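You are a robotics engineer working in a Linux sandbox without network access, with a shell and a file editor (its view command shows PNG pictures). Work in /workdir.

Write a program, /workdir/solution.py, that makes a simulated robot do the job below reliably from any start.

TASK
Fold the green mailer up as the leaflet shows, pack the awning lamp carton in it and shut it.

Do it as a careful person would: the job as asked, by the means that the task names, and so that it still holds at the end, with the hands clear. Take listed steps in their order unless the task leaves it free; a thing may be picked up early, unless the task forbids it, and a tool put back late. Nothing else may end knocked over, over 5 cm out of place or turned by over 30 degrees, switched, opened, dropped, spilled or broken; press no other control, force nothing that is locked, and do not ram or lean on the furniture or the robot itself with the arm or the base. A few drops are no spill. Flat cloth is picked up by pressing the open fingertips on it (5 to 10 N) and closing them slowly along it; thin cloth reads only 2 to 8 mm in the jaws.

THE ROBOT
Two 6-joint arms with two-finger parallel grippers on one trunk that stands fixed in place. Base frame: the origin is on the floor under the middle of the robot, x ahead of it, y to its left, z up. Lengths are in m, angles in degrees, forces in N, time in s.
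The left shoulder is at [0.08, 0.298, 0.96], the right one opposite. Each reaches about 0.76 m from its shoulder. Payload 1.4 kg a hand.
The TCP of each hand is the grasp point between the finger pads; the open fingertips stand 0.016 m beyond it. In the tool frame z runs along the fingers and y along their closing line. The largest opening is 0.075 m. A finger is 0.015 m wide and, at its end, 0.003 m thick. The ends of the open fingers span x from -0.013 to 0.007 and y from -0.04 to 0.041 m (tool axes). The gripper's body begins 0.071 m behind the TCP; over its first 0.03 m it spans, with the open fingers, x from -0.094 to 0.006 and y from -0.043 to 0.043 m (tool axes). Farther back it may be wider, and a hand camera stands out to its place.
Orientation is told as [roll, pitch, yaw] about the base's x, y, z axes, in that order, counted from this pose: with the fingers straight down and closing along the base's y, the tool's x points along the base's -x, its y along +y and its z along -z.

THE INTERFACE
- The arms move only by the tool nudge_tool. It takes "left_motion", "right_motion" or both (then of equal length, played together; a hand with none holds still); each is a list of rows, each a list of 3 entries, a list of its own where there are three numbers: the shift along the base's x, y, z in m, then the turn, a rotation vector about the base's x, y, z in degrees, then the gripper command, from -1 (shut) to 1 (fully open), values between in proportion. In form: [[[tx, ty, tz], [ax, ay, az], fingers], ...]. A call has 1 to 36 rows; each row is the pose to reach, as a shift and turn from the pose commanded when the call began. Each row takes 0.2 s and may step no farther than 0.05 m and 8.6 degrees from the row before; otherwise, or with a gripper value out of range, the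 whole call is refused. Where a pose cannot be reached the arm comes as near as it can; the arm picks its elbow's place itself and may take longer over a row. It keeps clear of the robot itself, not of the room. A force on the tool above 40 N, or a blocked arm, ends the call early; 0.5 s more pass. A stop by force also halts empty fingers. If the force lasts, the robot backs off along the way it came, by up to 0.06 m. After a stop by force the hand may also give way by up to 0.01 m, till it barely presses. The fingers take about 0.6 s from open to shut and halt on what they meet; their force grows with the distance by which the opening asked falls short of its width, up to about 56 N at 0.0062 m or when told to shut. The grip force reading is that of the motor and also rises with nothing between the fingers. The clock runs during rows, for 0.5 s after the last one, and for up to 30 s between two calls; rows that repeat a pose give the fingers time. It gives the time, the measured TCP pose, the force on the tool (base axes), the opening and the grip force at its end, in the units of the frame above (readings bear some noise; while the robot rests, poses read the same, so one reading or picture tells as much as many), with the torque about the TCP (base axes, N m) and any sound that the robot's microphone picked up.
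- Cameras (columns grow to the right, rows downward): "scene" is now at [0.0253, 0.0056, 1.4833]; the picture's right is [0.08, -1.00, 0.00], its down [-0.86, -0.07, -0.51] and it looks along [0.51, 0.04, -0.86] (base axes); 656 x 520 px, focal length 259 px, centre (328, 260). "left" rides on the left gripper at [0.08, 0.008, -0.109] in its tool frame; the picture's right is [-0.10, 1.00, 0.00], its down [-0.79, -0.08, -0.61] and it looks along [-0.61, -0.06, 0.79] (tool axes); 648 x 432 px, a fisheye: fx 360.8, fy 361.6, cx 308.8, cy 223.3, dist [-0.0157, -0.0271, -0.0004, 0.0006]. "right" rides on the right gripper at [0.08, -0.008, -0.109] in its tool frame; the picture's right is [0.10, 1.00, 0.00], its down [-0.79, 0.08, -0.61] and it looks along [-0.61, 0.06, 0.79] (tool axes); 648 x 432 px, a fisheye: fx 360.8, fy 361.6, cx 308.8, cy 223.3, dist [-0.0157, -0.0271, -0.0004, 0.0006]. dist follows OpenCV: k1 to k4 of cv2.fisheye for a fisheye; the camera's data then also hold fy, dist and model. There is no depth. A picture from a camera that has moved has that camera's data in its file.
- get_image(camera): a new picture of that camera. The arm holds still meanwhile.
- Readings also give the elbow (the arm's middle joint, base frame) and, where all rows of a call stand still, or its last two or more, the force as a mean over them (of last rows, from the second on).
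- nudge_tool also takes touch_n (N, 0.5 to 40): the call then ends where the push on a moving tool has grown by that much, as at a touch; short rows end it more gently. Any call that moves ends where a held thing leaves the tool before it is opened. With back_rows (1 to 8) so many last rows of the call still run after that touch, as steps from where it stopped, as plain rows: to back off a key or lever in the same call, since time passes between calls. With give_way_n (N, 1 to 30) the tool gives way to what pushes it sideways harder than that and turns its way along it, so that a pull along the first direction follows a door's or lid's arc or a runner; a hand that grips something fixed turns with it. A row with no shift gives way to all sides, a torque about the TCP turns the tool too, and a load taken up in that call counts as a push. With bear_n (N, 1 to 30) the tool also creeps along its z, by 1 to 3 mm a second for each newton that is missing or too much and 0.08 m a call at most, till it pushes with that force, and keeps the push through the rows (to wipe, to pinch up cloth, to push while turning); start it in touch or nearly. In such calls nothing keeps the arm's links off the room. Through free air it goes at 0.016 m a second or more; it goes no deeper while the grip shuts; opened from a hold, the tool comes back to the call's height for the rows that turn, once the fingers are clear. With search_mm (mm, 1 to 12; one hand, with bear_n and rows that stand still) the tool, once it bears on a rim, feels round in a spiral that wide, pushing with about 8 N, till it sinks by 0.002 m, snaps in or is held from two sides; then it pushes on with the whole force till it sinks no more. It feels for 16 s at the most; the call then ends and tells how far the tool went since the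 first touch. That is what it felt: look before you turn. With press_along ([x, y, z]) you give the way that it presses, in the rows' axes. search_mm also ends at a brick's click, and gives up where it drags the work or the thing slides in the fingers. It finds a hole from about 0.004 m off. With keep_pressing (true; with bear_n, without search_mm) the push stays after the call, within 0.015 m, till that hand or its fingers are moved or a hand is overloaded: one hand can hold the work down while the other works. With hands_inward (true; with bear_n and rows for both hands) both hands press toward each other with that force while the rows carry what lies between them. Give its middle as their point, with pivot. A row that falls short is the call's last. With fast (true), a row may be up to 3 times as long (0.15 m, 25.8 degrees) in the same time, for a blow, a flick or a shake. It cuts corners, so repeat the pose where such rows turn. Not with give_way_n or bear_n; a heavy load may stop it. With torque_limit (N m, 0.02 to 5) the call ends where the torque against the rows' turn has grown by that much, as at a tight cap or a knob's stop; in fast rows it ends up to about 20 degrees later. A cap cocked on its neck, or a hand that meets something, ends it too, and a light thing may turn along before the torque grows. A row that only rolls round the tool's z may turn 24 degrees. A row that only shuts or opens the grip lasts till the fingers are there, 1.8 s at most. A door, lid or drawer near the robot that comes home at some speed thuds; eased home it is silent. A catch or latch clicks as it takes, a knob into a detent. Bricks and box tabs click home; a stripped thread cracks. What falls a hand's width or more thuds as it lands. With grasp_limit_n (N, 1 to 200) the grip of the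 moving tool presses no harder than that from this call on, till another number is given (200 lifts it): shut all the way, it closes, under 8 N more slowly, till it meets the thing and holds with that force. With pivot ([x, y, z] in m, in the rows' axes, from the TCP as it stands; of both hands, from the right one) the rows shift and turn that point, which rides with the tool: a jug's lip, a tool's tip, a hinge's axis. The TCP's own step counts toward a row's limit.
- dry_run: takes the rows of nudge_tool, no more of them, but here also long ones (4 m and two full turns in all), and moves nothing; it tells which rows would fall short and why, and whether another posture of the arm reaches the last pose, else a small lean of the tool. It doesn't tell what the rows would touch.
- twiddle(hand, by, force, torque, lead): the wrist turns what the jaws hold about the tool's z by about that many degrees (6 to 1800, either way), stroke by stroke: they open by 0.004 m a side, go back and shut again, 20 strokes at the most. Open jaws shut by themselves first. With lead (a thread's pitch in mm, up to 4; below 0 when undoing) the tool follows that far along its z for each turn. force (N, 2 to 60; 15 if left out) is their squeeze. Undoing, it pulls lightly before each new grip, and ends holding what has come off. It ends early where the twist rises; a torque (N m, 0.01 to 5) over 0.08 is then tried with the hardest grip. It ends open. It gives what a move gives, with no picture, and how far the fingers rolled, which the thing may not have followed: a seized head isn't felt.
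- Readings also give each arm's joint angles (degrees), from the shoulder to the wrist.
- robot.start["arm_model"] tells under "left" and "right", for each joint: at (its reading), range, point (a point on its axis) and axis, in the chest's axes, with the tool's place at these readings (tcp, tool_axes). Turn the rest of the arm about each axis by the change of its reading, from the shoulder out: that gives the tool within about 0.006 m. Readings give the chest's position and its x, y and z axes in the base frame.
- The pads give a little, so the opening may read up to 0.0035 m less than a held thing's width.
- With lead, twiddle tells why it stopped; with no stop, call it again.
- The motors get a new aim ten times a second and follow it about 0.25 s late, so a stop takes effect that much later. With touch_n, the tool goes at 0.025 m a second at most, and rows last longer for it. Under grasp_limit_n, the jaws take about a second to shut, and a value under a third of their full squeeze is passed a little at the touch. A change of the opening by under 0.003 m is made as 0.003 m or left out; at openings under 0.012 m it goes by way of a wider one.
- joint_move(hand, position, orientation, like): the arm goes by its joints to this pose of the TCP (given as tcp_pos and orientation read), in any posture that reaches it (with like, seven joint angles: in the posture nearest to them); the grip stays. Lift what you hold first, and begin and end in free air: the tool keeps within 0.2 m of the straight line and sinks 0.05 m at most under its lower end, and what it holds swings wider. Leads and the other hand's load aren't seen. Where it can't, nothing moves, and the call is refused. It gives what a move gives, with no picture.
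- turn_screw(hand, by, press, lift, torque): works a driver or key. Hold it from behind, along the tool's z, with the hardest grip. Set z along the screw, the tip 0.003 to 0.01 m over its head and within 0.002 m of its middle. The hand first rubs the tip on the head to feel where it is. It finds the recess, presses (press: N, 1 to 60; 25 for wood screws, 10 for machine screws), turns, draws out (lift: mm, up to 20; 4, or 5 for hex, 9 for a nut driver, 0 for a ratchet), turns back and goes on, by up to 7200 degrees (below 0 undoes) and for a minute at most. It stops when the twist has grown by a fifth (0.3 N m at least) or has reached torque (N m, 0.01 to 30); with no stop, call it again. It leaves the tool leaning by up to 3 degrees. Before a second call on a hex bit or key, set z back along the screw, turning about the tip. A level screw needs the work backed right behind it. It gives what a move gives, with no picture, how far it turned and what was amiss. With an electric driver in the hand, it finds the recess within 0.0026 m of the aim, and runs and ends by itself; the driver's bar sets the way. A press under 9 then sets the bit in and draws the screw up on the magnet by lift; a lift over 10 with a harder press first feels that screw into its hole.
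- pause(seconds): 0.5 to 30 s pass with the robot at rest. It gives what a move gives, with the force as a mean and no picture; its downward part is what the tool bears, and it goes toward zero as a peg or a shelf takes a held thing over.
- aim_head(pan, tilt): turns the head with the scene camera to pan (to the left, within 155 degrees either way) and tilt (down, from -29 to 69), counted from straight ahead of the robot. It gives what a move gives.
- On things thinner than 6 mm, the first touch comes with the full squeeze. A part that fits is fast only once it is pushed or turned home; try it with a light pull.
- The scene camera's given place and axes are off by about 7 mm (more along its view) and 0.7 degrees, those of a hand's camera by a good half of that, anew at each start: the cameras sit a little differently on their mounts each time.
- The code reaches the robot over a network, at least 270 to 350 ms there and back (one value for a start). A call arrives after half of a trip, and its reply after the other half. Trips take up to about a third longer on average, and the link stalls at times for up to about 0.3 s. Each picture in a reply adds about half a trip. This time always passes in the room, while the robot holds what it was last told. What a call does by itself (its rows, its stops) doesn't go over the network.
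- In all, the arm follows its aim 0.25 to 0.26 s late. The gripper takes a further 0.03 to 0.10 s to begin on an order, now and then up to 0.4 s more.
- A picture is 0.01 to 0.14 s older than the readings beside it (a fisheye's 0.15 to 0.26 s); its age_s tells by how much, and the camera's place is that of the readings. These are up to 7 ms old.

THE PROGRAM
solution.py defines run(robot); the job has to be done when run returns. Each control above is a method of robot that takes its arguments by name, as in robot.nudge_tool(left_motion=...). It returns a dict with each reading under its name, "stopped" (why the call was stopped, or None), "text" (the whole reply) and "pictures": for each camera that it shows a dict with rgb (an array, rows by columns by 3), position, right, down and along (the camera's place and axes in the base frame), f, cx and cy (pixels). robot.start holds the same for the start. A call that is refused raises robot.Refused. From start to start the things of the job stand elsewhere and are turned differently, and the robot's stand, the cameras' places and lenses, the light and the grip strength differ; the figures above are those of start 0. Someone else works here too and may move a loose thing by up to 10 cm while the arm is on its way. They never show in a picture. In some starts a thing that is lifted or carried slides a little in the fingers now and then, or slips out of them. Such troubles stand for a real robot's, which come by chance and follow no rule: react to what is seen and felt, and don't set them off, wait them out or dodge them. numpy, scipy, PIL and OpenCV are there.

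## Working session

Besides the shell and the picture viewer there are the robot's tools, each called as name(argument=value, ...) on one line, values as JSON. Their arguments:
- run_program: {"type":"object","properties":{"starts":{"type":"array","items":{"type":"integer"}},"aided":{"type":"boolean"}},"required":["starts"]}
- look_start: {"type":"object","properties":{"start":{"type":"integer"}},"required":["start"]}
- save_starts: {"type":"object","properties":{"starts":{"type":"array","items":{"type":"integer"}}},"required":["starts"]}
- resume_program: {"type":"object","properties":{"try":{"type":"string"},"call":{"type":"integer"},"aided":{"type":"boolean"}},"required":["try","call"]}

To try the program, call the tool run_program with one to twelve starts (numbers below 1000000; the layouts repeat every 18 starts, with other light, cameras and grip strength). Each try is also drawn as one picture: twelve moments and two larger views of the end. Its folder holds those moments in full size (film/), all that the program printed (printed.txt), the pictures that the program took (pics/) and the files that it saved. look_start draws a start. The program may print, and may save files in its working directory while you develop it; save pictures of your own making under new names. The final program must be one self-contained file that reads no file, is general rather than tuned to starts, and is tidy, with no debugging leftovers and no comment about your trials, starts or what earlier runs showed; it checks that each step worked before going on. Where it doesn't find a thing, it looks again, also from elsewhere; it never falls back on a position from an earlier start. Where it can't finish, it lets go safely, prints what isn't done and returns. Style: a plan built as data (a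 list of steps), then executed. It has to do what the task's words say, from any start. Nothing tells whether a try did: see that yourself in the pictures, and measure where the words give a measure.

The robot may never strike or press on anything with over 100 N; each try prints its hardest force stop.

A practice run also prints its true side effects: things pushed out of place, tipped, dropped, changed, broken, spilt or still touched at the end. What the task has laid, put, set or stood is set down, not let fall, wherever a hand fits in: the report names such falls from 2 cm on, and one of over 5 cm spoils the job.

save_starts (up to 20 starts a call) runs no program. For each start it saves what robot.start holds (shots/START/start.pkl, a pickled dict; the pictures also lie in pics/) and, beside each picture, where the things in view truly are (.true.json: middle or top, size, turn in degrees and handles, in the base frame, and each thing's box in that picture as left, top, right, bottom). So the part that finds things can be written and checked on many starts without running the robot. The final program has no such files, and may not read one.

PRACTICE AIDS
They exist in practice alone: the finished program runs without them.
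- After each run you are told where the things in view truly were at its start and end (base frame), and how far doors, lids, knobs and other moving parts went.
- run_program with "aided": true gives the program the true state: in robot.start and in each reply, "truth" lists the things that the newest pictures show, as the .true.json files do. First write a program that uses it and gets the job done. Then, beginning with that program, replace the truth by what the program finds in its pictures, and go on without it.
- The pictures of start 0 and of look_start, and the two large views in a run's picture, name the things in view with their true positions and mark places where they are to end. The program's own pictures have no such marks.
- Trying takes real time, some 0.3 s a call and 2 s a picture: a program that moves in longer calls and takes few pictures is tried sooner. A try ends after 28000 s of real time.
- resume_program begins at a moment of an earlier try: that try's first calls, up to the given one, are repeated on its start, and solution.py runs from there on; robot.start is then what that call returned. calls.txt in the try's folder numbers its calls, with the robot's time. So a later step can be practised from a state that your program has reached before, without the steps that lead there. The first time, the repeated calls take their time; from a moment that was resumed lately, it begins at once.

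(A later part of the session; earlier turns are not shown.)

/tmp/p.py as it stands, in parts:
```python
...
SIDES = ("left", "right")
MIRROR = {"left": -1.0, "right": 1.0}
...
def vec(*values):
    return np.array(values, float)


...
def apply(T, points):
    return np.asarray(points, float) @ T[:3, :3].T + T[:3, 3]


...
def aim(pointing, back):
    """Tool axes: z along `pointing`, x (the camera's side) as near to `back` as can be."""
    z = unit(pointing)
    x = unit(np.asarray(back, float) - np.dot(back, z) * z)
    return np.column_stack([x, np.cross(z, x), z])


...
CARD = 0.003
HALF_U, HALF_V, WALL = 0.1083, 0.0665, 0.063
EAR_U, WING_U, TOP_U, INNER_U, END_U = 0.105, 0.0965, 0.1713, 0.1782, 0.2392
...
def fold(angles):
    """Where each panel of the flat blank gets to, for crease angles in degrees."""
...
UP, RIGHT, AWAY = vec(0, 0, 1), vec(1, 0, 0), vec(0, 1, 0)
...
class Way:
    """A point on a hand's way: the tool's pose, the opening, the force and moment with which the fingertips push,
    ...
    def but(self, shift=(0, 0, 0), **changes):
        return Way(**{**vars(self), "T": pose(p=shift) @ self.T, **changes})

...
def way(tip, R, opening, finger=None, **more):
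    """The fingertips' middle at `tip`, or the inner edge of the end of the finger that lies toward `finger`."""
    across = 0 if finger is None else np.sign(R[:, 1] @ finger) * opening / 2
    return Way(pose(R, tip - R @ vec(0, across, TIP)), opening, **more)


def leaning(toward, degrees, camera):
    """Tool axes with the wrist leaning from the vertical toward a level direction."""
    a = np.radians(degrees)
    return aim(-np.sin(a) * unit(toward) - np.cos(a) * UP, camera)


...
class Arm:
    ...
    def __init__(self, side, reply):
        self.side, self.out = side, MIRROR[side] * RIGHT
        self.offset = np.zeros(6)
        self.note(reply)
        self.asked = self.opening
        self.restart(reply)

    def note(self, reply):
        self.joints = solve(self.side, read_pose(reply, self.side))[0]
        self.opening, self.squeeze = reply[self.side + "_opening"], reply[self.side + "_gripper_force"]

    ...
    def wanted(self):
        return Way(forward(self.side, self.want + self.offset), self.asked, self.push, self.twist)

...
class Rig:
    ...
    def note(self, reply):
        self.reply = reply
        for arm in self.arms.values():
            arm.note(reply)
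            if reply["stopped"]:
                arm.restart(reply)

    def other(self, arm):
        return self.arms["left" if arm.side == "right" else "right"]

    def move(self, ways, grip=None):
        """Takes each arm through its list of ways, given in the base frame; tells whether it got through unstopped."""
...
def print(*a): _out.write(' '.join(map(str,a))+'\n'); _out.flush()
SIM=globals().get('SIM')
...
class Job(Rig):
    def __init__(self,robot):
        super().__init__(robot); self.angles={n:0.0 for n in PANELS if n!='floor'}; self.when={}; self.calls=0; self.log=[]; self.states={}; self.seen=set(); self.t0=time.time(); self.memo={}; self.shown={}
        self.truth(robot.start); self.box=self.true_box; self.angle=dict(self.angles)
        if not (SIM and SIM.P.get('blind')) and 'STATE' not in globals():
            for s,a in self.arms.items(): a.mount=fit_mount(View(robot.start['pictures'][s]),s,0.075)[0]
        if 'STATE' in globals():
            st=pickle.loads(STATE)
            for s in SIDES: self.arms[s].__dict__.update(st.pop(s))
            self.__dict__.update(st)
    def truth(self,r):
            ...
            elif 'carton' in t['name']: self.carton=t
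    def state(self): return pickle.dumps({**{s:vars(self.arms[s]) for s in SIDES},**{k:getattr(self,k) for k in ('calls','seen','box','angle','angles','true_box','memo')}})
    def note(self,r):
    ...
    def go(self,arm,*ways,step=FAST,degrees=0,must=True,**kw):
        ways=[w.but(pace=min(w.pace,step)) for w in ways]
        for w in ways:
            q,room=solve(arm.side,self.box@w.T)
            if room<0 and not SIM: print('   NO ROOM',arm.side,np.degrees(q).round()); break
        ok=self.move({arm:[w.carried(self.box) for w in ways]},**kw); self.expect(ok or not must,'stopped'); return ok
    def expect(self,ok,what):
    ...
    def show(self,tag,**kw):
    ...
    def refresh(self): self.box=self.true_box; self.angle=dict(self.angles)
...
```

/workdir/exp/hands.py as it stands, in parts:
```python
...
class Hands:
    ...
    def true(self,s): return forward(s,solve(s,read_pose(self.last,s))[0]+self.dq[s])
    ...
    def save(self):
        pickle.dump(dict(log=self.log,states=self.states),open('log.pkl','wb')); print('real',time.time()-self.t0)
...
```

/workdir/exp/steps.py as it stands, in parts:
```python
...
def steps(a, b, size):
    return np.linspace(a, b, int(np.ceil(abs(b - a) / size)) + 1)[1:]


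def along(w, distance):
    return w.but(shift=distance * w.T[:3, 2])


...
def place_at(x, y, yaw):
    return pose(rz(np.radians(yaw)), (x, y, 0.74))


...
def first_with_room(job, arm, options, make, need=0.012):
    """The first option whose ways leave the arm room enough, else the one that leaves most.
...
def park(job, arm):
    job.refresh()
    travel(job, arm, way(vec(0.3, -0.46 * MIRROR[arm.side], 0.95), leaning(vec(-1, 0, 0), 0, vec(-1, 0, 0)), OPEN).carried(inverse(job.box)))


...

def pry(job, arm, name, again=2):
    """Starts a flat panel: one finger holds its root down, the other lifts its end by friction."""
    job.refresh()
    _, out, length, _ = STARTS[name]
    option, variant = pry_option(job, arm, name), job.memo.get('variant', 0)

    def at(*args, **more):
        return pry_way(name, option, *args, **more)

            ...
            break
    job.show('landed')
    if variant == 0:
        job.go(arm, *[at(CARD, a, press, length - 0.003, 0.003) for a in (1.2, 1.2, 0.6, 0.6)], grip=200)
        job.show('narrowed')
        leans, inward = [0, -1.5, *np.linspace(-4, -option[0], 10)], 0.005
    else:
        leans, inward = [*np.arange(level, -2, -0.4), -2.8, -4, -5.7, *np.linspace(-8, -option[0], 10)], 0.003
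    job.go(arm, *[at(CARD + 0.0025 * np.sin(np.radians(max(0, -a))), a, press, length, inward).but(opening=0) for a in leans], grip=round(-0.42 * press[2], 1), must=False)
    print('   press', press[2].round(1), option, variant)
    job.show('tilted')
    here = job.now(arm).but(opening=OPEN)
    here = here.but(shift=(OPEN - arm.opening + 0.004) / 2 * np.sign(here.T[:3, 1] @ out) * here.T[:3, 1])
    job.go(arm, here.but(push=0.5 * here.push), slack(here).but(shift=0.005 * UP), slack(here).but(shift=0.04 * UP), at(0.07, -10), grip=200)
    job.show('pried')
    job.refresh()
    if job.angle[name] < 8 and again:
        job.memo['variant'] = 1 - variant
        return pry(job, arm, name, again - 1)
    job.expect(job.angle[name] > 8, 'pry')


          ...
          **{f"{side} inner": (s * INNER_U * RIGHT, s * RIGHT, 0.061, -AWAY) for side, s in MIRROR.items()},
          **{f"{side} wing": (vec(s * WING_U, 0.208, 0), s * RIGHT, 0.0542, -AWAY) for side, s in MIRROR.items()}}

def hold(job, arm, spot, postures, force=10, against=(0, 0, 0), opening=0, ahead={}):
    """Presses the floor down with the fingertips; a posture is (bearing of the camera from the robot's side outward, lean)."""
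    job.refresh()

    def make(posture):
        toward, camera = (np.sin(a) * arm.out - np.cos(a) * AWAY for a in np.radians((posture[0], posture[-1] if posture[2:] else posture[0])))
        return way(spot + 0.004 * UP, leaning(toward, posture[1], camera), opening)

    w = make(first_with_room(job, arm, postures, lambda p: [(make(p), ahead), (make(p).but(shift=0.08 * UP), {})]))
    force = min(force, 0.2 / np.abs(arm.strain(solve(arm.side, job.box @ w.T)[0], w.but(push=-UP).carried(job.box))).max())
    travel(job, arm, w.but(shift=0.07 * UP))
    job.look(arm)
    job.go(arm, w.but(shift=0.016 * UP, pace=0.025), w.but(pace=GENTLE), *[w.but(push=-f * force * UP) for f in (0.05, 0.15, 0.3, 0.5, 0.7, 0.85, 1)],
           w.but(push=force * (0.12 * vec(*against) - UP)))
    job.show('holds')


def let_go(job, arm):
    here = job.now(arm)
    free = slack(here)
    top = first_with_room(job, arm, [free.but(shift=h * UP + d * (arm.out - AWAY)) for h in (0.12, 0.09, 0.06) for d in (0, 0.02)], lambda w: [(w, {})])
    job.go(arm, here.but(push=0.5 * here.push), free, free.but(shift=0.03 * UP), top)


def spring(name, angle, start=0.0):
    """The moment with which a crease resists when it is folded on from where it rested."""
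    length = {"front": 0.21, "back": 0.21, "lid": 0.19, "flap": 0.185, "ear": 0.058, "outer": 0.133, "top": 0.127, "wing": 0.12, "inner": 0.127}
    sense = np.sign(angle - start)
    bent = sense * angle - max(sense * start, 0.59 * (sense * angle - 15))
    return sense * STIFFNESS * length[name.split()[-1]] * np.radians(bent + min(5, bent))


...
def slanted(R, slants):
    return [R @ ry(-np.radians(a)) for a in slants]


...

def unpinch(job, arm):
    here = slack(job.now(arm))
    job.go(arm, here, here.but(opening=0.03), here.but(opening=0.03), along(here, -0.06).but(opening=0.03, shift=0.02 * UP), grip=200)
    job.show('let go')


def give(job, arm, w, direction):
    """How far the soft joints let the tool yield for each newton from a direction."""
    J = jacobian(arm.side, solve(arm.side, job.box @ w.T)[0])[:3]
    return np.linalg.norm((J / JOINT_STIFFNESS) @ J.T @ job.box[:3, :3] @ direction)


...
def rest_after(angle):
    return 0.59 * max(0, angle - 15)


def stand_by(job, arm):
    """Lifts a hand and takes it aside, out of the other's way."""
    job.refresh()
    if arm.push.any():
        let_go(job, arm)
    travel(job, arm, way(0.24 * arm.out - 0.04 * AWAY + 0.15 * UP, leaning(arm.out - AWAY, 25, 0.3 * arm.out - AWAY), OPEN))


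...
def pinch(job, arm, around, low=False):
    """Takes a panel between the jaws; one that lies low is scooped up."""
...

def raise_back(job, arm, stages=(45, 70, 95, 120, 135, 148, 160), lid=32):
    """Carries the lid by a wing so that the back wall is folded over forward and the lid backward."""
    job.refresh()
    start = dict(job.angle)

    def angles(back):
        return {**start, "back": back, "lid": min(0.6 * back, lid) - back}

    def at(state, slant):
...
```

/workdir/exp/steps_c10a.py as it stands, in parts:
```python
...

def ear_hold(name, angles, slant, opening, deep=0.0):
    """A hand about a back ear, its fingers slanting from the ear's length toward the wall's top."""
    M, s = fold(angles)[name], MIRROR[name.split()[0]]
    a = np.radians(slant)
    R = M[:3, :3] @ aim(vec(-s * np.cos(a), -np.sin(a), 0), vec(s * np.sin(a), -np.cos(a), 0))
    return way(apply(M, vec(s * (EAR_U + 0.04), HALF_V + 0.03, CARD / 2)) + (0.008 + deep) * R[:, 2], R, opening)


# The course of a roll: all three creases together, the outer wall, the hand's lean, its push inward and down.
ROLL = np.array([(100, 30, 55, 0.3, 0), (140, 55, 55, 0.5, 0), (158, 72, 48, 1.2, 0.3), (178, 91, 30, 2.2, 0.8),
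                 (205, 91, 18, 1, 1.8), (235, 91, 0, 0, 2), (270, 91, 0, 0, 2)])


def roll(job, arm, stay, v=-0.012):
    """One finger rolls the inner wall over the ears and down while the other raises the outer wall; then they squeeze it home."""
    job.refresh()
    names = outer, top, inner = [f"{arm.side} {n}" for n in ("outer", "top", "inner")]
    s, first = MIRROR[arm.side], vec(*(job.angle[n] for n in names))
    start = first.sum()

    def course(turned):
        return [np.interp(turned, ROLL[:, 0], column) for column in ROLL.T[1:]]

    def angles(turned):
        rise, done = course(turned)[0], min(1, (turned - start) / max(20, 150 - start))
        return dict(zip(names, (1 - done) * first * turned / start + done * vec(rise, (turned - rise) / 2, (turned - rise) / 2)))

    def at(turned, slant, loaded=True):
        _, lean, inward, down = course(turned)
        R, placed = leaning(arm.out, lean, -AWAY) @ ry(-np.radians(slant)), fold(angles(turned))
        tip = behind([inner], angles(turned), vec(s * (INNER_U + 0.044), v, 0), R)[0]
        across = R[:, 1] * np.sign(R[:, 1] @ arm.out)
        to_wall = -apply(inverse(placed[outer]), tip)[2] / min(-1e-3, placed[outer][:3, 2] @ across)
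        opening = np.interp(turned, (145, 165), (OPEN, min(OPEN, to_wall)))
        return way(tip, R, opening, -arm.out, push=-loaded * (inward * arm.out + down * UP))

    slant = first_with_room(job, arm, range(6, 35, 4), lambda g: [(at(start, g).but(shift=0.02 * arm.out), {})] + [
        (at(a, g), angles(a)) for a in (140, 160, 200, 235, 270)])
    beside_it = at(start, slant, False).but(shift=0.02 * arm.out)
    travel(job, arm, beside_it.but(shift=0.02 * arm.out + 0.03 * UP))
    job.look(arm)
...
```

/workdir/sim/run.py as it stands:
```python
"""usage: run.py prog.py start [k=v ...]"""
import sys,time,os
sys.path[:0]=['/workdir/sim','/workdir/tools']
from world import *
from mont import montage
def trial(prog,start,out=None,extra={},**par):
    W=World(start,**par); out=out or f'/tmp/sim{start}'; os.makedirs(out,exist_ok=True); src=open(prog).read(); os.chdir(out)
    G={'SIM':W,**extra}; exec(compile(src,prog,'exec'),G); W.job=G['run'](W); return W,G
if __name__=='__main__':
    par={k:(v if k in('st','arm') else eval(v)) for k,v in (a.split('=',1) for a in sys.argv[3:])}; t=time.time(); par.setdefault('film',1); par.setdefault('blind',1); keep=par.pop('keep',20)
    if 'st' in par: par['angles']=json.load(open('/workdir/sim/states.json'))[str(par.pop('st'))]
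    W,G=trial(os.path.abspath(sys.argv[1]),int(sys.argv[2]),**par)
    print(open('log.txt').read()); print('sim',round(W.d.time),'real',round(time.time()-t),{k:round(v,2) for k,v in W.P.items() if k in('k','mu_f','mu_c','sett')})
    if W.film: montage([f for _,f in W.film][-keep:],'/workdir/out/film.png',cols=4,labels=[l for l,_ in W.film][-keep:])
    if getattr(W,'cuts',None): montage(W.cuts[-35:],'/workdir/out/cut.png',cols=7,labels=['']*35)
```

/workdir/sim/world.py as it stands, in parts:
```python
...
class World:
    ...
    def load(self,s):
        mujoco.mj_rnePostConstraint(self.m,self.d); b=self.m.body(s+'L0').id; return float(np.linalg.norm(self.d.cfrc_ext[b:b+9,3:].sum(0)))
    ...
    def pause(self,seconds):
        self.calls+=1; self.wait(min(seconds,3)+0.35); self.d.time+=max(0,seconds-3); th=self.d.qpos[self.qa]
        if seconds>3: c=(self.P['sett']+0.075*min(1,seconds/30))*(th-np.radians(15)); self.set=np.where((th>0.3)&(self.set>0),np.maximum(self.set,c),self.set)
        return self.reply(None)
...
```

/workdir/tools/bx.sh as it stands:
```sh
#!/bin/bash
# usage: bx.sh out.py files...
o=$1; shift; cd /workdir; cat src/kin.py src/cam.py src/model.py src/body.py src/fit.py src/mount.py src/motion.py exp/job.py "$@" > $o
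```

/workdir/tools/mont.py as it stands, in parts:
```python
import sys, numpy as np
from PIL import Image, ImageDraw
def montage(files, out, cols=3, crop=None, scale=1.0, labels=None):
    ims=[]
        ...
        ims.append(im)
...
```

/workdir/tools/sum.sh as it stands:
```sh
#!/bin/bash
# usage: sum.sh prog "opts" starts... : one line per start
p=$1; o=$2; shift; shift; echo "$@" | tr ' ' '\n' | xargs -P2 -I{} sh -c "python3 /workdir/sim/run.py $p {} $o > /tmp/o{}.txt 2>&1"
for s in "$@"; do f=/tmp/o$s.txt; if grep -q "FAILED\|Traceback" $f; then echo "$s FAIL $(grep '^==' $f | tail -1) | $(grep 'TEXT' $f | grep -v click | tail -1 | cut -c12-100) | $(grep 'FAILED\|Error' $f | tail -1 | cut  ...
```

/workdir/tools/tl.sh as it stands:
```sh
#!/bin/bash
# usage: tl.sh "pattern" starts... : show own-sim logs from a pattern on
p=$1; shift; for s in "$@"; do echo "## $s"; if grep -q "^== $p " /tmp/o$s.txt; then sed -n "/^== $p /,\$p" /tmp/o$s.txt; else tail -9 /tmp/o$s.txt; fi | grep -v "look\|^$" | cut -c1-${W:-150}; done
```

View /workdir/start0/pics/000_scene.png

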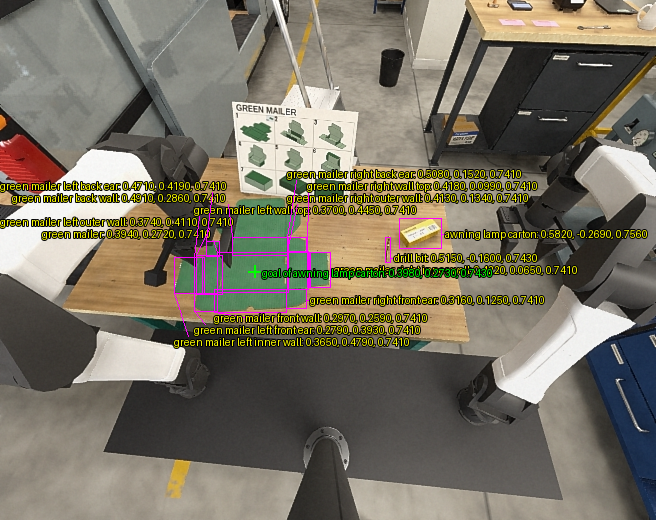

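```bash
cd /workdir; python3 - <<'P'
import json
for i in range(18):
    T={}
    for c in ['scene','left','right']:
        for t in json.load(open(f'shots/{i}/pics/000_{c}.true.json'))['things']: T[t['name']]=t
    o=[(n,[round(x,2) for x in t['centre']],round(t['yaw']),[round(x,2) for x in t['size']] if i==0 else '') for n,t in T.items() if 'mailer ' not in n and 'carton' not in n]
    print(i,o)
P
```

```text
0 [('green mailer', [0.39, 0.27, 0.74], -82, [0.22, 0.13, 0.0]), ('drill bit', [0.52, -0.16, 0.74], -7, [0.1, 0.01, 0.01])]
1 [('green mailer', [0.4, -0.09, 0.74], -133, ''), ('drill bit', [0.32, -0.41, 0.74], -52, '')]
2 [('green mailer', [0.34, 0.14, 0.74], -78, '')]
3 [('green mailer', [0.39, 0.23, 0.74], -101, ''), ('drill bit', [0.52, -0.16, 0.74], -7, '')]
4 [('green mailer', [0.42, 0.08, 0.74], -110, '')]
5 [('green mailer', [0.27, 0.17, 0.74], -77, '')]
6 [('green mailer', [0.26, 0.07, 0.74], -108, ''), ('drill bit', [0.41, -0.21, 0.74], -7, '')]
7 [('green mailer', [0.35, 0.2, 0.74], -88, '')]
8 [('green mailer', [0.27, 0.27, 0.74], -112, ''), ('drill bit', [0.41, -0.06, 0.74], -7, '')]
9 [('green mailer', [0.29, 0.26, 0.74], -86, '')]
10 [('green mailer', [0.28, 0.27, 0.74], -63, '')]
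11 [('green mailer', [0.29, 0.06, 0.74], -103, '')]
12 [('green mailer', [0.32, 0.23, 0.74], -70, '')]
13 [('green mailer', [0.31, 0.18, 0.74], -85, '')]
14 [('green mailer', [0.25, 0.16, 0.74], -89, '')]
15 [('green mailer', [0.41, 0.09, 0.74], -52, '')]
16 [('green mailer', [0.32, 0.16, 0.74], -64, '')]
17 [('green mailer', [0.39, 0.29, 0.74], -61, '')]
```

```bash
cd /workdir; python3 - <<'P'
import sys; sys.path.insert(0,'tools')
from PIL import Image
import numpy as np
ims=[Image.open(f'shots/{i}/pics/000_scene.png').crop((130,60,560,380)).resize((323,240)) for i in range(18)]
M=Image.new('RGB',(323*5,240*4))
from PIL import ImageDraw
for k,im in enumerate(ims):
    ImageDraw.Draw(im).text((3,3),str(k),fill=(255,0,0)); M.paste(im,(323*(k%5),240*(k//5)))
M.save('out/all.png')
P
```

```text
(no output)
```

View /workdir/out/all.png

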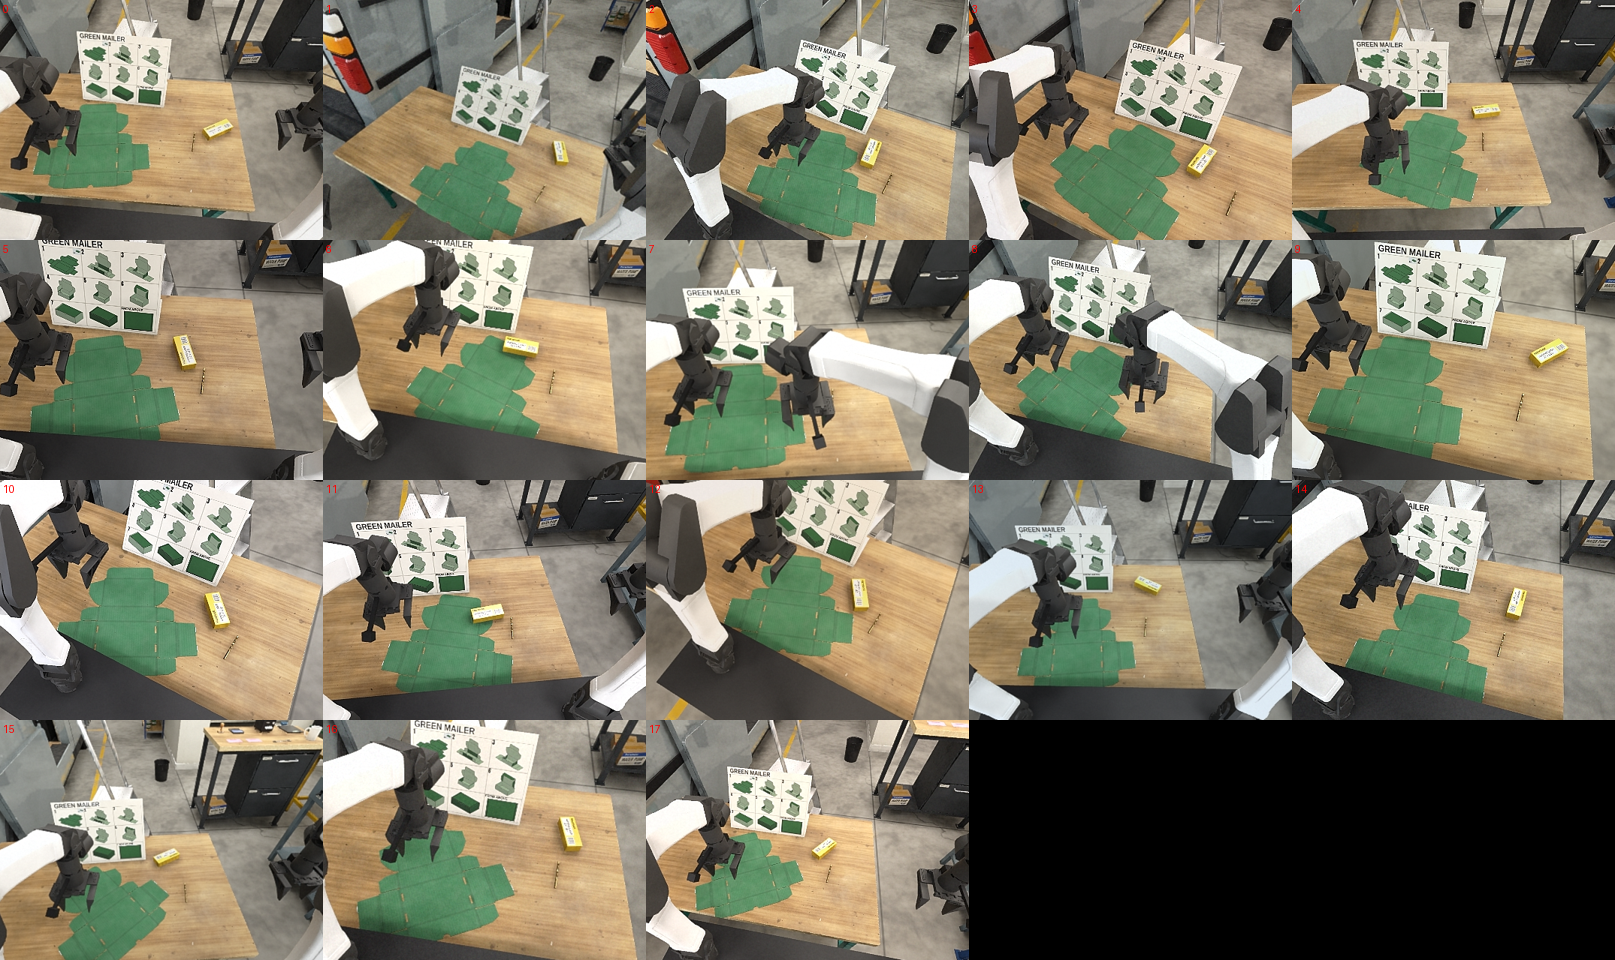

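```bash
cd /workdir; cp exp/steps.py exp/steps_c12.py; python3 - <<'P'
s=open('exp/steps.py').read()
s=s[:s.index('def raise_back(job, arm, stages')]
s=s.replace('''length = {"front": 0.21, "back": 0.21, "lid": 0.19, "flap": 0.185, "ear"''','''length = {"front": 0.38, "back": 0.38, "lid": 0.35, "flap": 0.33, "ear"''')
s=s.replace('''          **{f"{side} wing": (vec(s * WING_U''','''          **{f"{side} back ear": (vec(s * EAR_U, 0.093, 0), s * RIGHT, 0.0624, -AWAY) for side, s in MIRROR.items()},
          **{f"{side} wing": (vec(s * WING_U''')
s+='''def ear_hold(name, angles, slant, opening, deep=0.0):
    """A hand about a back ear, its fingers slanting from the ear's length toward the wall's top."""
    M, s = fold(angles)[name], MIRROR[name.split()[0]]
    a = np.radians(slant)
    R = M[:3, :3] @ aim(vec(-s * np.cos(a), -np.sin(a), 0), vec(s * np.sin(a), -np.cos(a), 0))
    return way(apply(M, vec(s * (EAR_U + 0.04), HALF_V + 0.03, CARD / 2)) + (0.008 + deep) * R[:, 2], R, opening)


def raise_back(job, arm, stay, wait=0, goal=None):
    """Pinches a back ear and turns the back wall up by it; to stay, presses the ear down on the floor."""
    job.refresh()
    name, start = arm.side + " back ear", dict(job.angle)

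    def angles(t, option):
        return {**start, "back": (1 - t) * start["back"] + t * option[0], name: start[name] + min(1, 2 * t) * (option[1] - start[name])}

    def at(t, option, loaded=True):
        moment = spring("back", angles(t, option)["back"], start["back"])
        w = ear_hold(name, angles(t, option), option[2], 0)
        press = -loaded * stay * min(1, 4 * t) * (0.25 + 0.75 * t ** 6) * min(STAND, 0.055 / give(job, arm, w, UP)) * UP
        return w.but(push=press, twist=loaded * RIGHT * moment * (1 - stay * t ** 6) + np.cross(-0.05 * arm.out, press))

    options = [(wall, ear, slant) for wall in ((90,) if stay else (91, 84, 77, 70, 60, 50)) for ear in ((min(start[name], 88), 80, 72) if stay else (90, 60, 35)) for slant in (range(48, 31, -4) if stay else range(56, -9, -8))]
    option = first_with_room(job, arm, options, lambda o: [
        (along(at(0, o), -0.06).but(opening=0.04), {}), (at(0, o).but(opening=0.04), {}), (at(1, o), angles(1, o))], need=0.008 if stay else 0.012)
    print('   stroke', option)
    pinch(job, arm, at(0, option, False))
    path = [at(t, option) for t in steps(0, 1, 0.05)]
    job.go(arm, *path, path[-1], step=0.015)
    job.show('stands')
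    if not stay:
        if wait:
            job.note(job.robot.pause(seconds=wait))
        rest = max(0, (rest_after(option[0]) * (1 + wait / 240) - start["back"]) / (option[0] - start["back"]))
        job.go(arm, *[at(t, option, False) for t in steps(1, rest, 0.15)], step=0.015)
        unpinch(job, arm)


STAND = 16
'''
open('exp/steps.py','w').write(s)
P
cat > exp/m6.py <<'P'
def leave(job,arm): let_go(job,arm); park(job,arm)
def plan(job):
    s=job.memo.setdefault('side','left' if job.box[1,3]>0 else 'right'); L=job.arms[s]; R=job.other(L); o=L.out; m=MIRROR[s]; t=R.side
    if 'variant' not in job.memo: job.memo['variant']=SIM.P.get('variant',0) if SIM else int(job.robot.start['pictures']['scene']['f']*10)%2
    W=(SIM and SIM.P.get('W')) or globals().get('WORK',(0.41,0.17,-90)); W=(W[0],-m*W[1],W[2] if m<0 else -180-W[2]); W1=(job.memo.setdefault('x1',min(W[0],max(0.295,job.box[0,3]))),*W[1:])
    across=[(b,l) for l in (25,35,45) for b in (90,70,50,30)]; far=[(b,l) for l in (40,35,46) for b in (90,70,50,30)]
    def flap(a): g=MIRROR[a.side]; return (sweep,a,a.side+' outer',(g*0.158,-0.005),(g*0.238,-0.005),slanted(leaning(a.out,45,-AWAY),range(8,41,4)),92,(a.side+' top',a.side+' inner'))
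    def front_ear(a): g=MIRROR[a.side]; return (sweep,a,a.side+' front ear',(g*0.148,-0.1),(g*0.166,-0.1),[leaning(a.out,l,c) for l in (15,25,35,5) for c in (a.out,a.out-0.5*AWAY,a.out-AWAY)],168)
    def back_ear(a): g=MIRROR[a.side]; return (sweep,a,a.side+' back ear',(g*0.147,0.093),(g*0.1665,0.093),slanted(leaning(a.out,40,-AWAY),range(0,41,4)),170)
    def back_ear_up(a): g=MIRROR[a.side]; return (sweep,a,a.side+' back ear',(g*0.147,0.105),(g*0.1665,0.105),[leaning(-AWAY+k*a.out,l,-AWAY+c*a.out) for l in (25,35) for k in (0,0.5) for c in (0,1,5)],168)
    def holder(a,u=0.05,v=-0.015,f=14,against=(0,0,0)): return (hold,a,u*a.out+v*AWAY,across,f,against)
    return [(park,R),(pry,L,s+' inner'),(drag,L,s+' inner',place_at(*W1)),                                  #0..2
      (pry,L,s+' back ear'),(pry,L,t+' back ear'),(pry,L,t+' inner'),(stand_by,L),                          #3..6
      holder(R,0.03,0.05),back_ear(L),(stand_by,R),holder(L,0.02,0.05),back_ear(R),(stand_by,L),            #7..12
      holder(R,0.05,-0.03),(raise_back,L,False),(raise_back,L,False,30),(leave,R),                          #13..16
      (drag,L,s+' inner',place_at(*W)),(pry,L,'front'),(stand_by,L),                                        #17..19
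      (hold,R,-0.05*o+0.014*AWAY,far,22),
      (sweep,L,'front',(-m*0.0,-0.116),(-m*0.0,-0.1285),[leaning(-AWAY,l,o) for l in (35,30,25,20,15,10)],160,(),30,38),   #21
      front_ear(L),flap(L),(stand_by,R),(hold,L,0.02*o-0.005*AWAY,across,18),front_ear(R),flap(R),(let_go,L),               #22..28
      (raise_back,L,True),(roll,R,True),                                                                     #29..30
      (unpinch,L),(roll,L,False),(park,L),(unpinch,R),(park,R)]
def main(job):
    P=plan(job); a,b=(SIM and SIM.P.get('range')) or globals().get('RANGE',(0,99))
    if SIM and a>0: park(job,job.arms['left']); park(job,job.arms['right'])
    for k,(f,*args) in list(enumerate(P))[a:b]:
        print('==',k,f.__name__,args[0].side,args[1] if len(args)>1 and isinstance(args[1],str) else ''); f(job,*args)
P
tools/bx.sh /tmp/p.py exp/steps.py exp/m6.py; time tools/sum.sh /tmp/p.py "film=0" 7 14; tools/tl.sh 7 7 | grep -v "stage\|  to " | head -90
```

```text
7 FAIL == 22 sweep left left front ear |  stopped in row 5 (left): 20 N, lag 0.064 L front ear|L outer:18 L front ear|L4:14 L oute | [133] FAILED stopped 346s @435,162,-97 l[-147,-64,27]w0 r[49,14,8]w0 front=115
14 FAIL == 1 pry left left inner | eft hand out of reach, approached as far as the arm can: rows 1 (left: the arm would meet | [8] FAILED stopped 10s @248,164,-89 l[-207,0,17]w58 
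## 7
== 7 hold right 
[45] holds 92s @350,174,-92 l[-246,-32,159]w75 r[29,49,6]w0 
== 8 sweep left left back ear
[49] started 101s @350,174,-92 l[-151,93,23]w0 r[29,49,6]w0 LBE=34
[53] swept 109s @350,174,-92 l[-66,93,11]w0 r[29,49,6]w0 
[54] left 111s @350,174,-92 l[-140,93,133]w0 r[29,49,6]w0 LBE=93
== 9 stand_by right 
== 10 hold left 
[59] holds 126s @350,174,-92 l[-21,50,6]w0 r[242,-41,148]w75 
== 11 sweep right right back ear
[63] started 135s @350,174,-92 l[-21,50,6]w0 r[152,93,23]w0 RBE=33
[67] swept 142s @350,174,-92 l[-21,50,6]w0 r[64,94,14]w0 
[68] left 145s @350,174,-92 l[-21,50,6]w0 r[141,92,133]w0 RBE=91
== 12 stand_by left 
== 13 hold right 
[73] holds 160s @350,174,-92 l[-241,-39,152]w75 r[50,-29,6]w0 
== 14 raise_back left 
   option 114 of 162 0.024
   stroke (60, 90, 8)
[78] pinched 168s @350,174,-92 l[-103,95,33]w2 r[50,-29,6]w0 
[79] stands 173s @350,177,-91 l[-105,54,43]w2 r[50,-31,6]w0 back=59 lid=-4 LBE=90 LT=-1
[81] let go 178s @352,178,-91 l[-104,60,121]w30 r[50,-31,6]w0 back=24
== 15 raise_back left 
   option 30 of 162 0.019
   stroke (84, 90, 32)
[85] pinched 184s @352,178,-91 l[-105,77,42]w2 r[50,-31,6]w0 
[86] stands 189s @354,179,-91 l[-105,36,32]w2 r[51,-33,6]w0 back=83 LI=18
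[89] let go 224s @354,181,-90 l[-105,46,122]w30 r[51,-34,6]w0 back=44 RI=16
== 16 leave right 
== 17 drag left left inner
[95] pinched 239s @354,181,-91 l[-200,2,26]w2 LT=12 LI=31
[96] dragged 240s @404,171,-90 tilt(1, 2) l[-200,3,26]w2 
[97] let go 242s @405,170,-90 l[-234,3,63]w50 LT=2 LI=21
== 18 pry left front
[102] landed 252s @405,170,-90 l[-36,-98,3]w75 
[103] narrowed 254s @403,170,-90 l[-36,-99,4]w61 front=3
   press -11.0 (38, 0) 0
[104] tilted 257s @402,170,-90 l[-36,-91,23]w60 front=41
[105] pried 260s @407,170,-90 l[-34,-98,77]w75 front=14
== 19 stand_by left 
== 20 hold right 
   option 2 of 12 0.02
[110] holds 274s @407,170,-90 l[-241,-36,155]w75 r[49,14,7]w0 
== 21 sweep left front
   option 2 of 6 0.018
[114] started 284s @408,170,-90 l[2,-115,24]w0 r[49,14,7]w0 front=36
[118] swept 291s @416,168,-91 l[3,-31,32]w0 r[51,17,7]w0 
[120] left 324s @419,167,-91 l[-11,-109,146]w0 r[51,17,7]w0 LFE=-18 RFE=-18
== 22 sweep left left front ear
   option 9 of 12 0.009
[123] started 330s @419,168,-91 l[-147,-43,24]w0 r[52,17,7]w0 LFE=-2
   TEXT 132 stopped in row 2 (left): 20 N, lag 0.063 L front ear|L outer:65 floor|L front ear:46 floor|R front ear:39 L front ear|L4:20 L outer|table:
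[132] cut short 344s @432,167,-95 l[-147,-66,32]w0 r[51,10,8]w0 front=106 LFE=4 RFE=-7
[132] swept 344s @432,167,-95 l[-147,-66,32]w0 r[51,10,8]w0 
   TEXT 133 stopped in row 5 (left): 20 N, lag 0.064 L front ear|L outer:18 L front ear|L4:14 L outer|table:11 L top|table:5 L front ear|L2:4 W[-1.   
[133] FAILED stopped 346s @435,162,-97 l[-147,-64,27]w0 r[49,14,8]w0 front=115
sim 346 real 43 {'k': 1.11, 'mu_f': 0.61, 'mu_c': 0.48, 'sett': 0.58}
real	0m44.012s
user	0m44.947s
sys	0m0.435s
```

```bash
cd /workdir; sed -i 's/,160,(),30,38)/,140,(),30,38)/' exp/m6.py; python3 - <<'P'
s=open('/workdir/exp/m6.py').read()
s=s.replace("""(pry,L,s+' inner'),(drag,L,s+' inner',place_at(*W1)),                                  #0..2
      (pry,L,s+' back ear'),""","""(pry,L,s+' back ear'),(drag,L,s+' back ear',place_at(*W1)),                                  #0..2
      (pry,L,s+' inner'),""")
open('/workdir/exp/m6.py','w').write(s)
P
tools/bx.sh /tmp/p.py exp/steps.py exp/m6.py; time tools/sum.sh /tmp/p.py "film=0" 7 14 13 4; tools/tl.sh 21 7 | grep -v "stage\|  to " | head -90
```

```text
7 FAIL == 32 roll left  |  stopped in row 8 (left): 41 N, lag 0.073 L front ear|L inner:56 floor|table:45 L inner|L | [171] FAILED stopped 452s @428,181,-90 l[-77,-10,68]w27 r[108,-12,16]w8 front=72 back=40 LBE=128 LT=24 LI=56
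14 FAIL == 2 drag left left back ear |  | [14] FAILED pinch 27s @253,141,-87 l[-138,93,34]w0 
13 FAIL == 2 drag left left back ear |  | [14] FAILED pinch 27s @314,163,-83 l[-138,92,33]w0 
4 FAIL == 30 roll right  |  | [169] FAILED roll 453s @426,180,-77 l[-116,32,19]w2 r[80,2,74]w0 
## 7
== 21 sweep left front
   option 2 of 6 0.018
[114] started 284s @407,169,-90 l[3,-115,24]w0 r[49,14,7]w0 front=36
[117] swept 290s @413,169,-91 l[4,-40,44]w0 r[50,18,7]w0 
[119] left 322s @416,164,-91 l[-11,-119,140]w0 r[49,18,7]w0 front=79 RFE=9
== 22 sweep left left front ear
[122] started 329s @415,165,-91 l[-150,-77,33]w0 r[49,18,7]w0 LFE=11
[126] swept 337s @414,166,-91 l[-66,-62,36]w0 r[49,18,7]w0 
[127] left 340s @414,166,-91 l[-138,-33,140]w0 r[49,18,7]w0 LFE=92
== 23 sweep left left outer
[130] started 349s @413,167,-91 l[-221,-4,42]w0 r[49,18,7]w0 LO=8 LT=6 LI=24
[132] swept 353s @410,166,-90 l[-97,-6,72]w0 r[50,17,7]w0 
[133] left 357s @408,167,-89 l[-229,3,154]w0 r[52,16,7]w0 LFE=90 LBE=93 LO=26 LT=30 LI=24 RFE=-1
== 24 stand_by right 
== 25 hold left 
   option 3 of 12 0.017
[138] holds 369s @406,168,-88 l[-20,-6,5]w0 r[242,-41,148]w75 
== 26 sweep right right front ear
   option 3 of 12 0.016
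[142] started 379s @400,171,-86 l[-20,-6,5]w0 r[149,-77,35]w0 RFE=10
[146] swept 387s @396,172,-86 l[-20,-6,5]w0 r[69,-58,37]w0 
[147] left 390s @397,172,-87 l[-20,-6,5]w0 r[144,-32,140]w0 front=74 RFE=86
== 27 sweep right right outer
[150] started 399s @398,172,-86 l[-20,-6,5]w0 r[224,-6,44]w0 RO=10 RT=6 RI=20
[152] swept 404s @397,171,-87 l[-20,-6,5]w0 r[96,-6,73]w0 
[153] left 407s @396,171,-88 l[-20,-6,5]w0 r[232,-5,155]w0 RFE=86 RBE=91 RO=19 RT=29 RI=26
== 28 let_go left 
== 29 raise_back left 
   stroke (90, 88, 48)
[158] pinched 416s @403,171,-87 l[-103,58,43]w1 r[231,-15,155]w0 back=45 LO=23 RT=27 RI=23
[159] stands 421s @406,173,-86 tilt(1, 1) l[-106,30,27]w2 r[233,-20,155]w0 back=92 LBE=88 LT=27
== 30 roll right 
   option 4 of 8 0.014
[162] over 429s @405,177,-86 l[-106,30,25]w2 r[86,-12,64]w58 LI=21 RFE=94 RO=90 RT=44 RI=40
[163] half 432s @405,176,-86 l[-106,30,25]w2 r[88,-11,49]w44 RT=41 RI=80
   TEXT 164 click
[164] squeezed 435s @408,182,-85 l[-104,31,25]w1 r[109,-11,35]w9 RT=91 RI=90
== 31 unpinch left 
[166] let go 438s @408,189,-86 l[-94,-10,92]w30 r[109,-12,22]w8 back=84 LBE=91 RFE=90 RO=87
== 32 roll left 
   option 3 of 8 0.012
   travel spare -0.013 [np.float64(0.021), np.float64(0.034)]
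[169] over 448s @414,180,-87 l[-86,-16,64]w58 r[109,-13,21]w9 front=68 back=46 LFE=105 LBE=120 LO=90 LT=42 LI=40 RBE=101
[170] half 450s @418,183,-88 l[-73,-13,59]w44 r[107,-12,19]w9 back=58 LFE=133 LBE=144 LO=108 LT=16 LI=69
   TEXT 171 stopped in row 8 (left): 41 N, lag 0.073 L front ear|L inner:56 floor|table:45 L inner|L4:30 R front ear|R top:28 L outer|L1:20 W[-7.1 -3.
[171] FAILED stopped 452s @428,181,-90 l[-77,-10,68]w27 r[108,-12,16]w8 front=72 back=40 LBE=128 LT=24 LI=56
sim 453 real 65 {'k': 1.11, 'mu_f': 0.61, 'mu_c': 0.48, 'sett': 0.58}
real	1m5.763s
user	2m7.588s
sys	0m0.490s
```

```bash
cd /workdir; python3 - <<'P'
s=open('exp/steps.py').read()
s=s.replace('''def pry(job, arm, name, again=2):''','''def pry(job, arm, name, harder=0.0, again=2):''')
s=s.replace('''    job.go(arm, *[at(CARD + 0.0025 * np.sin(np.radians(max(0, -a))), a, press, length, inward).but(opening=0) for a in leans], grip=round(-0.42 * press[2], 1), must=False)
''','''    job.go(arm, *[at(CARD + 0.0025 * np.sin(np.radians(max(0, -a))), a, press - 1.3 * harder * min(1, (k + 1) / 3) * out, length, inward).but(opening=0)
                  for k, a in enumerate(leans)], grip=round(harder - 0.42 * press[2], 1), must=False)
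''')
s=s.replace('''return pry(job, arm, name, again - 1)''','''return pry(job, arm, name, harder, again - 1)''')
s=s.replace('''           w.but(push=force * (0.12 * vec(*against) - UP)))
''','''           w.but(push=force * (0.12 * vec(*against) - UP)))
    arm.holding = arm.wanted()
''')
s=s.replace('''def let_go(job, arm):
''','''def let_go(job, arm):
    arm.holding = None
''')
s=s.replace('''def unpinch(job, arm):
''','''def unpinch(job, arm):
    arm.holding = None
''')
s=s.replace('''    job.show('stands')
    if not stay:''','''    job.show('stands')
    arm.holding = arm.wanted() if stay else None
    if not stay:''')
s=s.replace("if arm.push.any():\n        let_go","if arm.holding:\n        let_go")
open('exp/steps.py','w').write(s)
s=open('src/motion.py').read()
s=s.replace('''        self.offset = np.zeros(6)
''','''        self.offset, self.holding = np.zeros(6), None
''')
open('src/motion.py','w').write(s)
s=open('exp/job.py').read()
s=s.replace('''        ok=self.move({arm:''','''        o=self.other(arm)
        if o.holding and not o.push.any(): h=o.holding; self.move({o:[h.but(push=t*h.push,twist=t*h.twist) for t in (0.3,0.6,0.85,1)]})
        ok=self.move({arm:''')
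s=s.replace('''{s:vars(self.arms[s]) for s in SIDES}''','''{s:{**vars(a),'holding':a.holding and vars(a.holding)} for s,a in self.arms.items()}''')
s=s.replace('''            for s in SIDES: self.arms[s].__dict__.update(st.pop(s))
''','''            for s,a in self.arms.items(): a.__dict__.update(st.pop(s)); a.holding=a.holding and Way(**a.holding)
''')
open('exp/job.py','w').write(s)
s=open('exp/m6.py').read()
s=s.replace("""(pry,L,s+' back ear'),(drag,L,s+' back ear',place_at(*W1)),                                  #0..2
      (pry,L,s+' inner'),""","""(pry,L,s+' inner'),(drag,L,s+' inner',place_at(*W1)),                                  #0..2
      (pry,L,s+' back ear'),""")
s=s.replace("""(pry,L,'front'),(stand_by,L),                                        #17..19
      (hold,R,-0.05*o+0.014*AWAY,far,22),""","""(stand_by,L),                                        #17..18
      (hold,R,-0.05*o+0.014*AWAY,far,22),(pry,L,'front',4.4),""")
open('exp/m6.py','w').write(s)
P
tools/bx.sh /tmp/p.py exp/steps.py exp/m6.py; time tools/sum.sh /tmp/p.py "film=0 mu_f=0.5 k=1 range=[19,22] place=[.41,.17,-90] st=1f" 7 13 2>&1 | tail -3; python3 - <<'P'
import json
S=json.load(open('/workdir/sim/states.json'))
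S['f']={'back':44,'left back ear':90,'right back ear':91,'left inner':20,'right inner':16}
S['p']={'back':44,'front':80,'left back ear':90,'right back ear':91,'left front ear':90,'right front ear':88,'left outer':24,'left top':28,'left inner':24,'right outer':20,'right top':29,'right inner':25}
json.dump(S,open('/workdir/sim/states.json','w'))
P
tools/sum.sh /tmp/p.py "film=0 mu_f=0.5 k=1 range=[19,22] place=[.41,.17,-90] st=f" 7 13; tools/tl.sh 19 7 13
```

```text
7 FAIL  |  | KeyError: '1f'
13 FAIL  |  | KeyError: '1f'
7 FAIL == 20 pry left front |  | [29] FAILED pry 64s @415,169,-87 l[-35,-97,78]w75 r[57,19,7]w0 
13 ok clicks=0  sim 95 re
## 7
== 19 hold right 
   option 2 of 12 0.022
[6] holds 16s @410,170,-90 r[48,13,7]w0 back=39 LBE=90 LI=20 RBE=91 RI=16
== 20 pry left front
   option 2 of 22 0.016
[11] landed 26s @411,170,-90 l[-35,-101,3]w75 r[48,13,7]w0 
[12] narrowed 27s @411,171,-90 l[-34,-101,4]w60 r[48,12,7]w0 
   press -11.0 (38, 8) 0
[13] tilted 31s @415,169,-89 l[-51,-93,16]w0 r[51,16,7]w0 
[14] pried 33s @416,168,-88 l[-40,-101,78]w75 r[51,15,7]w0 
   option 3 of 22 0.014
[19] landed 40s @415,168,-88 l[-35,-98,4]w75 r[51,15,7]w0 
   press -11.0 (38, 12) 1
[20] tilted 46s @415,169,-88 l[-47,-72,6]w0 r[55,18,7]w0 
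[21] pried 49s @416,169,-88 l[-35,-97,78]w75 r[55,17,7]w0 back=42
   option 3 of 22 0.014
[26] landed 56s @415,169,-87 l[-35,-98,4]w75 r[55,17,7]w0 
[27] narrowed 58s @415,170,-88 l[-36,-99,4]w60 r[55,17,7]w0 
   press -11.0 (38, 12) 0
[28] tilted 61s @415,170,-88 l[-46,-73,6]w0 r[57,20,7]w0 
[29] pried 64s @415,169,-87 l[-35,-97,78]w75 r[57,19,7]w0 lid=-3 RW=-3
[29] FAILED pry 64s @415,169,-87 l[-35,-97,78]w75 r[57,19,7]w0 
sim 64 real 8 {'k': 1, 'mu_f': 0.5, 'mu_c': 0.48, 'sett': 0.58}
## 13
== 19 hold right 
   option 2 of 12 0.022
[6] holds 14s @410,170,-90 r[50,15,7]w0 back=39 LBE=90 LI=20 RBE=91 RI=16
== 20 pry left front
   option 3 of 22 0.014
[11] landed 24s @410,170,-90 l[-35,-98,4]w75 r[50,15,7]w0 
[12] narrowed 26s @410,170,-90 l[-35,-100,4]w60 r[50,14,7]w0 
   press -11.0 (38, 12) 0
[13] tilted 29s @411,170,-90 l[-49,-85,13]w0 r[51,16,7]w0 
[14] pried 32s @412,169,-89 l[-38,-99,78]w75 r[51,16,7]w0 
   option 5 of 22 0.015
[19] landed 39s @411,170,-89 l[-35,-98,5]w75 r[51,16,7]w0 
   press -11.0 (38, 20) 1
[20] tilted 45s @410,170,-90 l[-34,-96,30]w44 r[51,18,7]w0 front=40
[21] pried 47s @411,170,-89 l[-36,-96,79]w75 r[51,17,7]w0 front=17 back=42
== 21 sweep left front
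   option 1 of 6 0.008
[25] started 56s @410,170,-89 l[2,-114,22]w0 r[51,17,7]w0 front=34
[26] stage 58s @410,171,-89 l[3,-88,45]w0 r[52,17,7]w0 front=68 RFE=-4
      to 70 short 0.8 model 5.7 gain 1.0 missing 0.1 dq [ 1. -2. -1. -6. -2.  3.] [-1.0, -9.1, -6.1]
[27] stage 60s @411,172,-89 l[2,-65,50]w0 r[53,18,7]w0 front=98 RFE=-21
      to 105 short 4.4 model 7.6 gain 1.02 missing 1.2 dq [ 2.  1. -3. -7. -2.  3.] [-21.6, 1.1, 13.0]
[28] stage 62s @413,168,-90 l[1,-42,38]w0 r[52,18,7]w0 front=131 RFE=-9
      to 140 short 5.0 model 9.5 gain 1.16 missing 5.8 dq [ 1.  3. -2. -2. -5.  1.] [-20.7, 0.1, 21.2]
[28] swept 62s @413,168,-90 l[1,-42,38]w0 r[52,18,7]w0 
[30] left 95s @416,168,-90 l[-11,-118,136]w0 r[51,18,7]w0 LFE=-3
sim 95 real 8 {'k': 1, 'mu_f': 0.5, 'mu_c': 0.48, 'sett': 0.59}
real	0m0.867s
user	0m1.466s
sys	0m0.172s
```

```bash
cd /workdir; cat > /tmp/x.py <<'P'
_go=Job.go
def go(self,arm,*w,**k):
    if k.get('grip',200)<20 and not getattr(SIM,'cuts',None): SIM.cut=(5,1,-0.1,['left'],['floor','front'],1700)
    r=_go(self,arm,*w,**k); SIM.cut=None; return r
Job.go=go
P
tools/bx.sh /tmp/p2.py exp/steps.py exp/m6.py /tmp/x.py; python3 sim/run.py /tmp/p2.py 7 film=0 mu_f=0.5 k=1 range=[19,21] place=[.41,.17,-90] st=f | tail -1
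```

```text
sim 64 real 8 {'k': 1, 'mu_f': 0.5, 'mu_c': 0.48, 'sett': 0.58}
```

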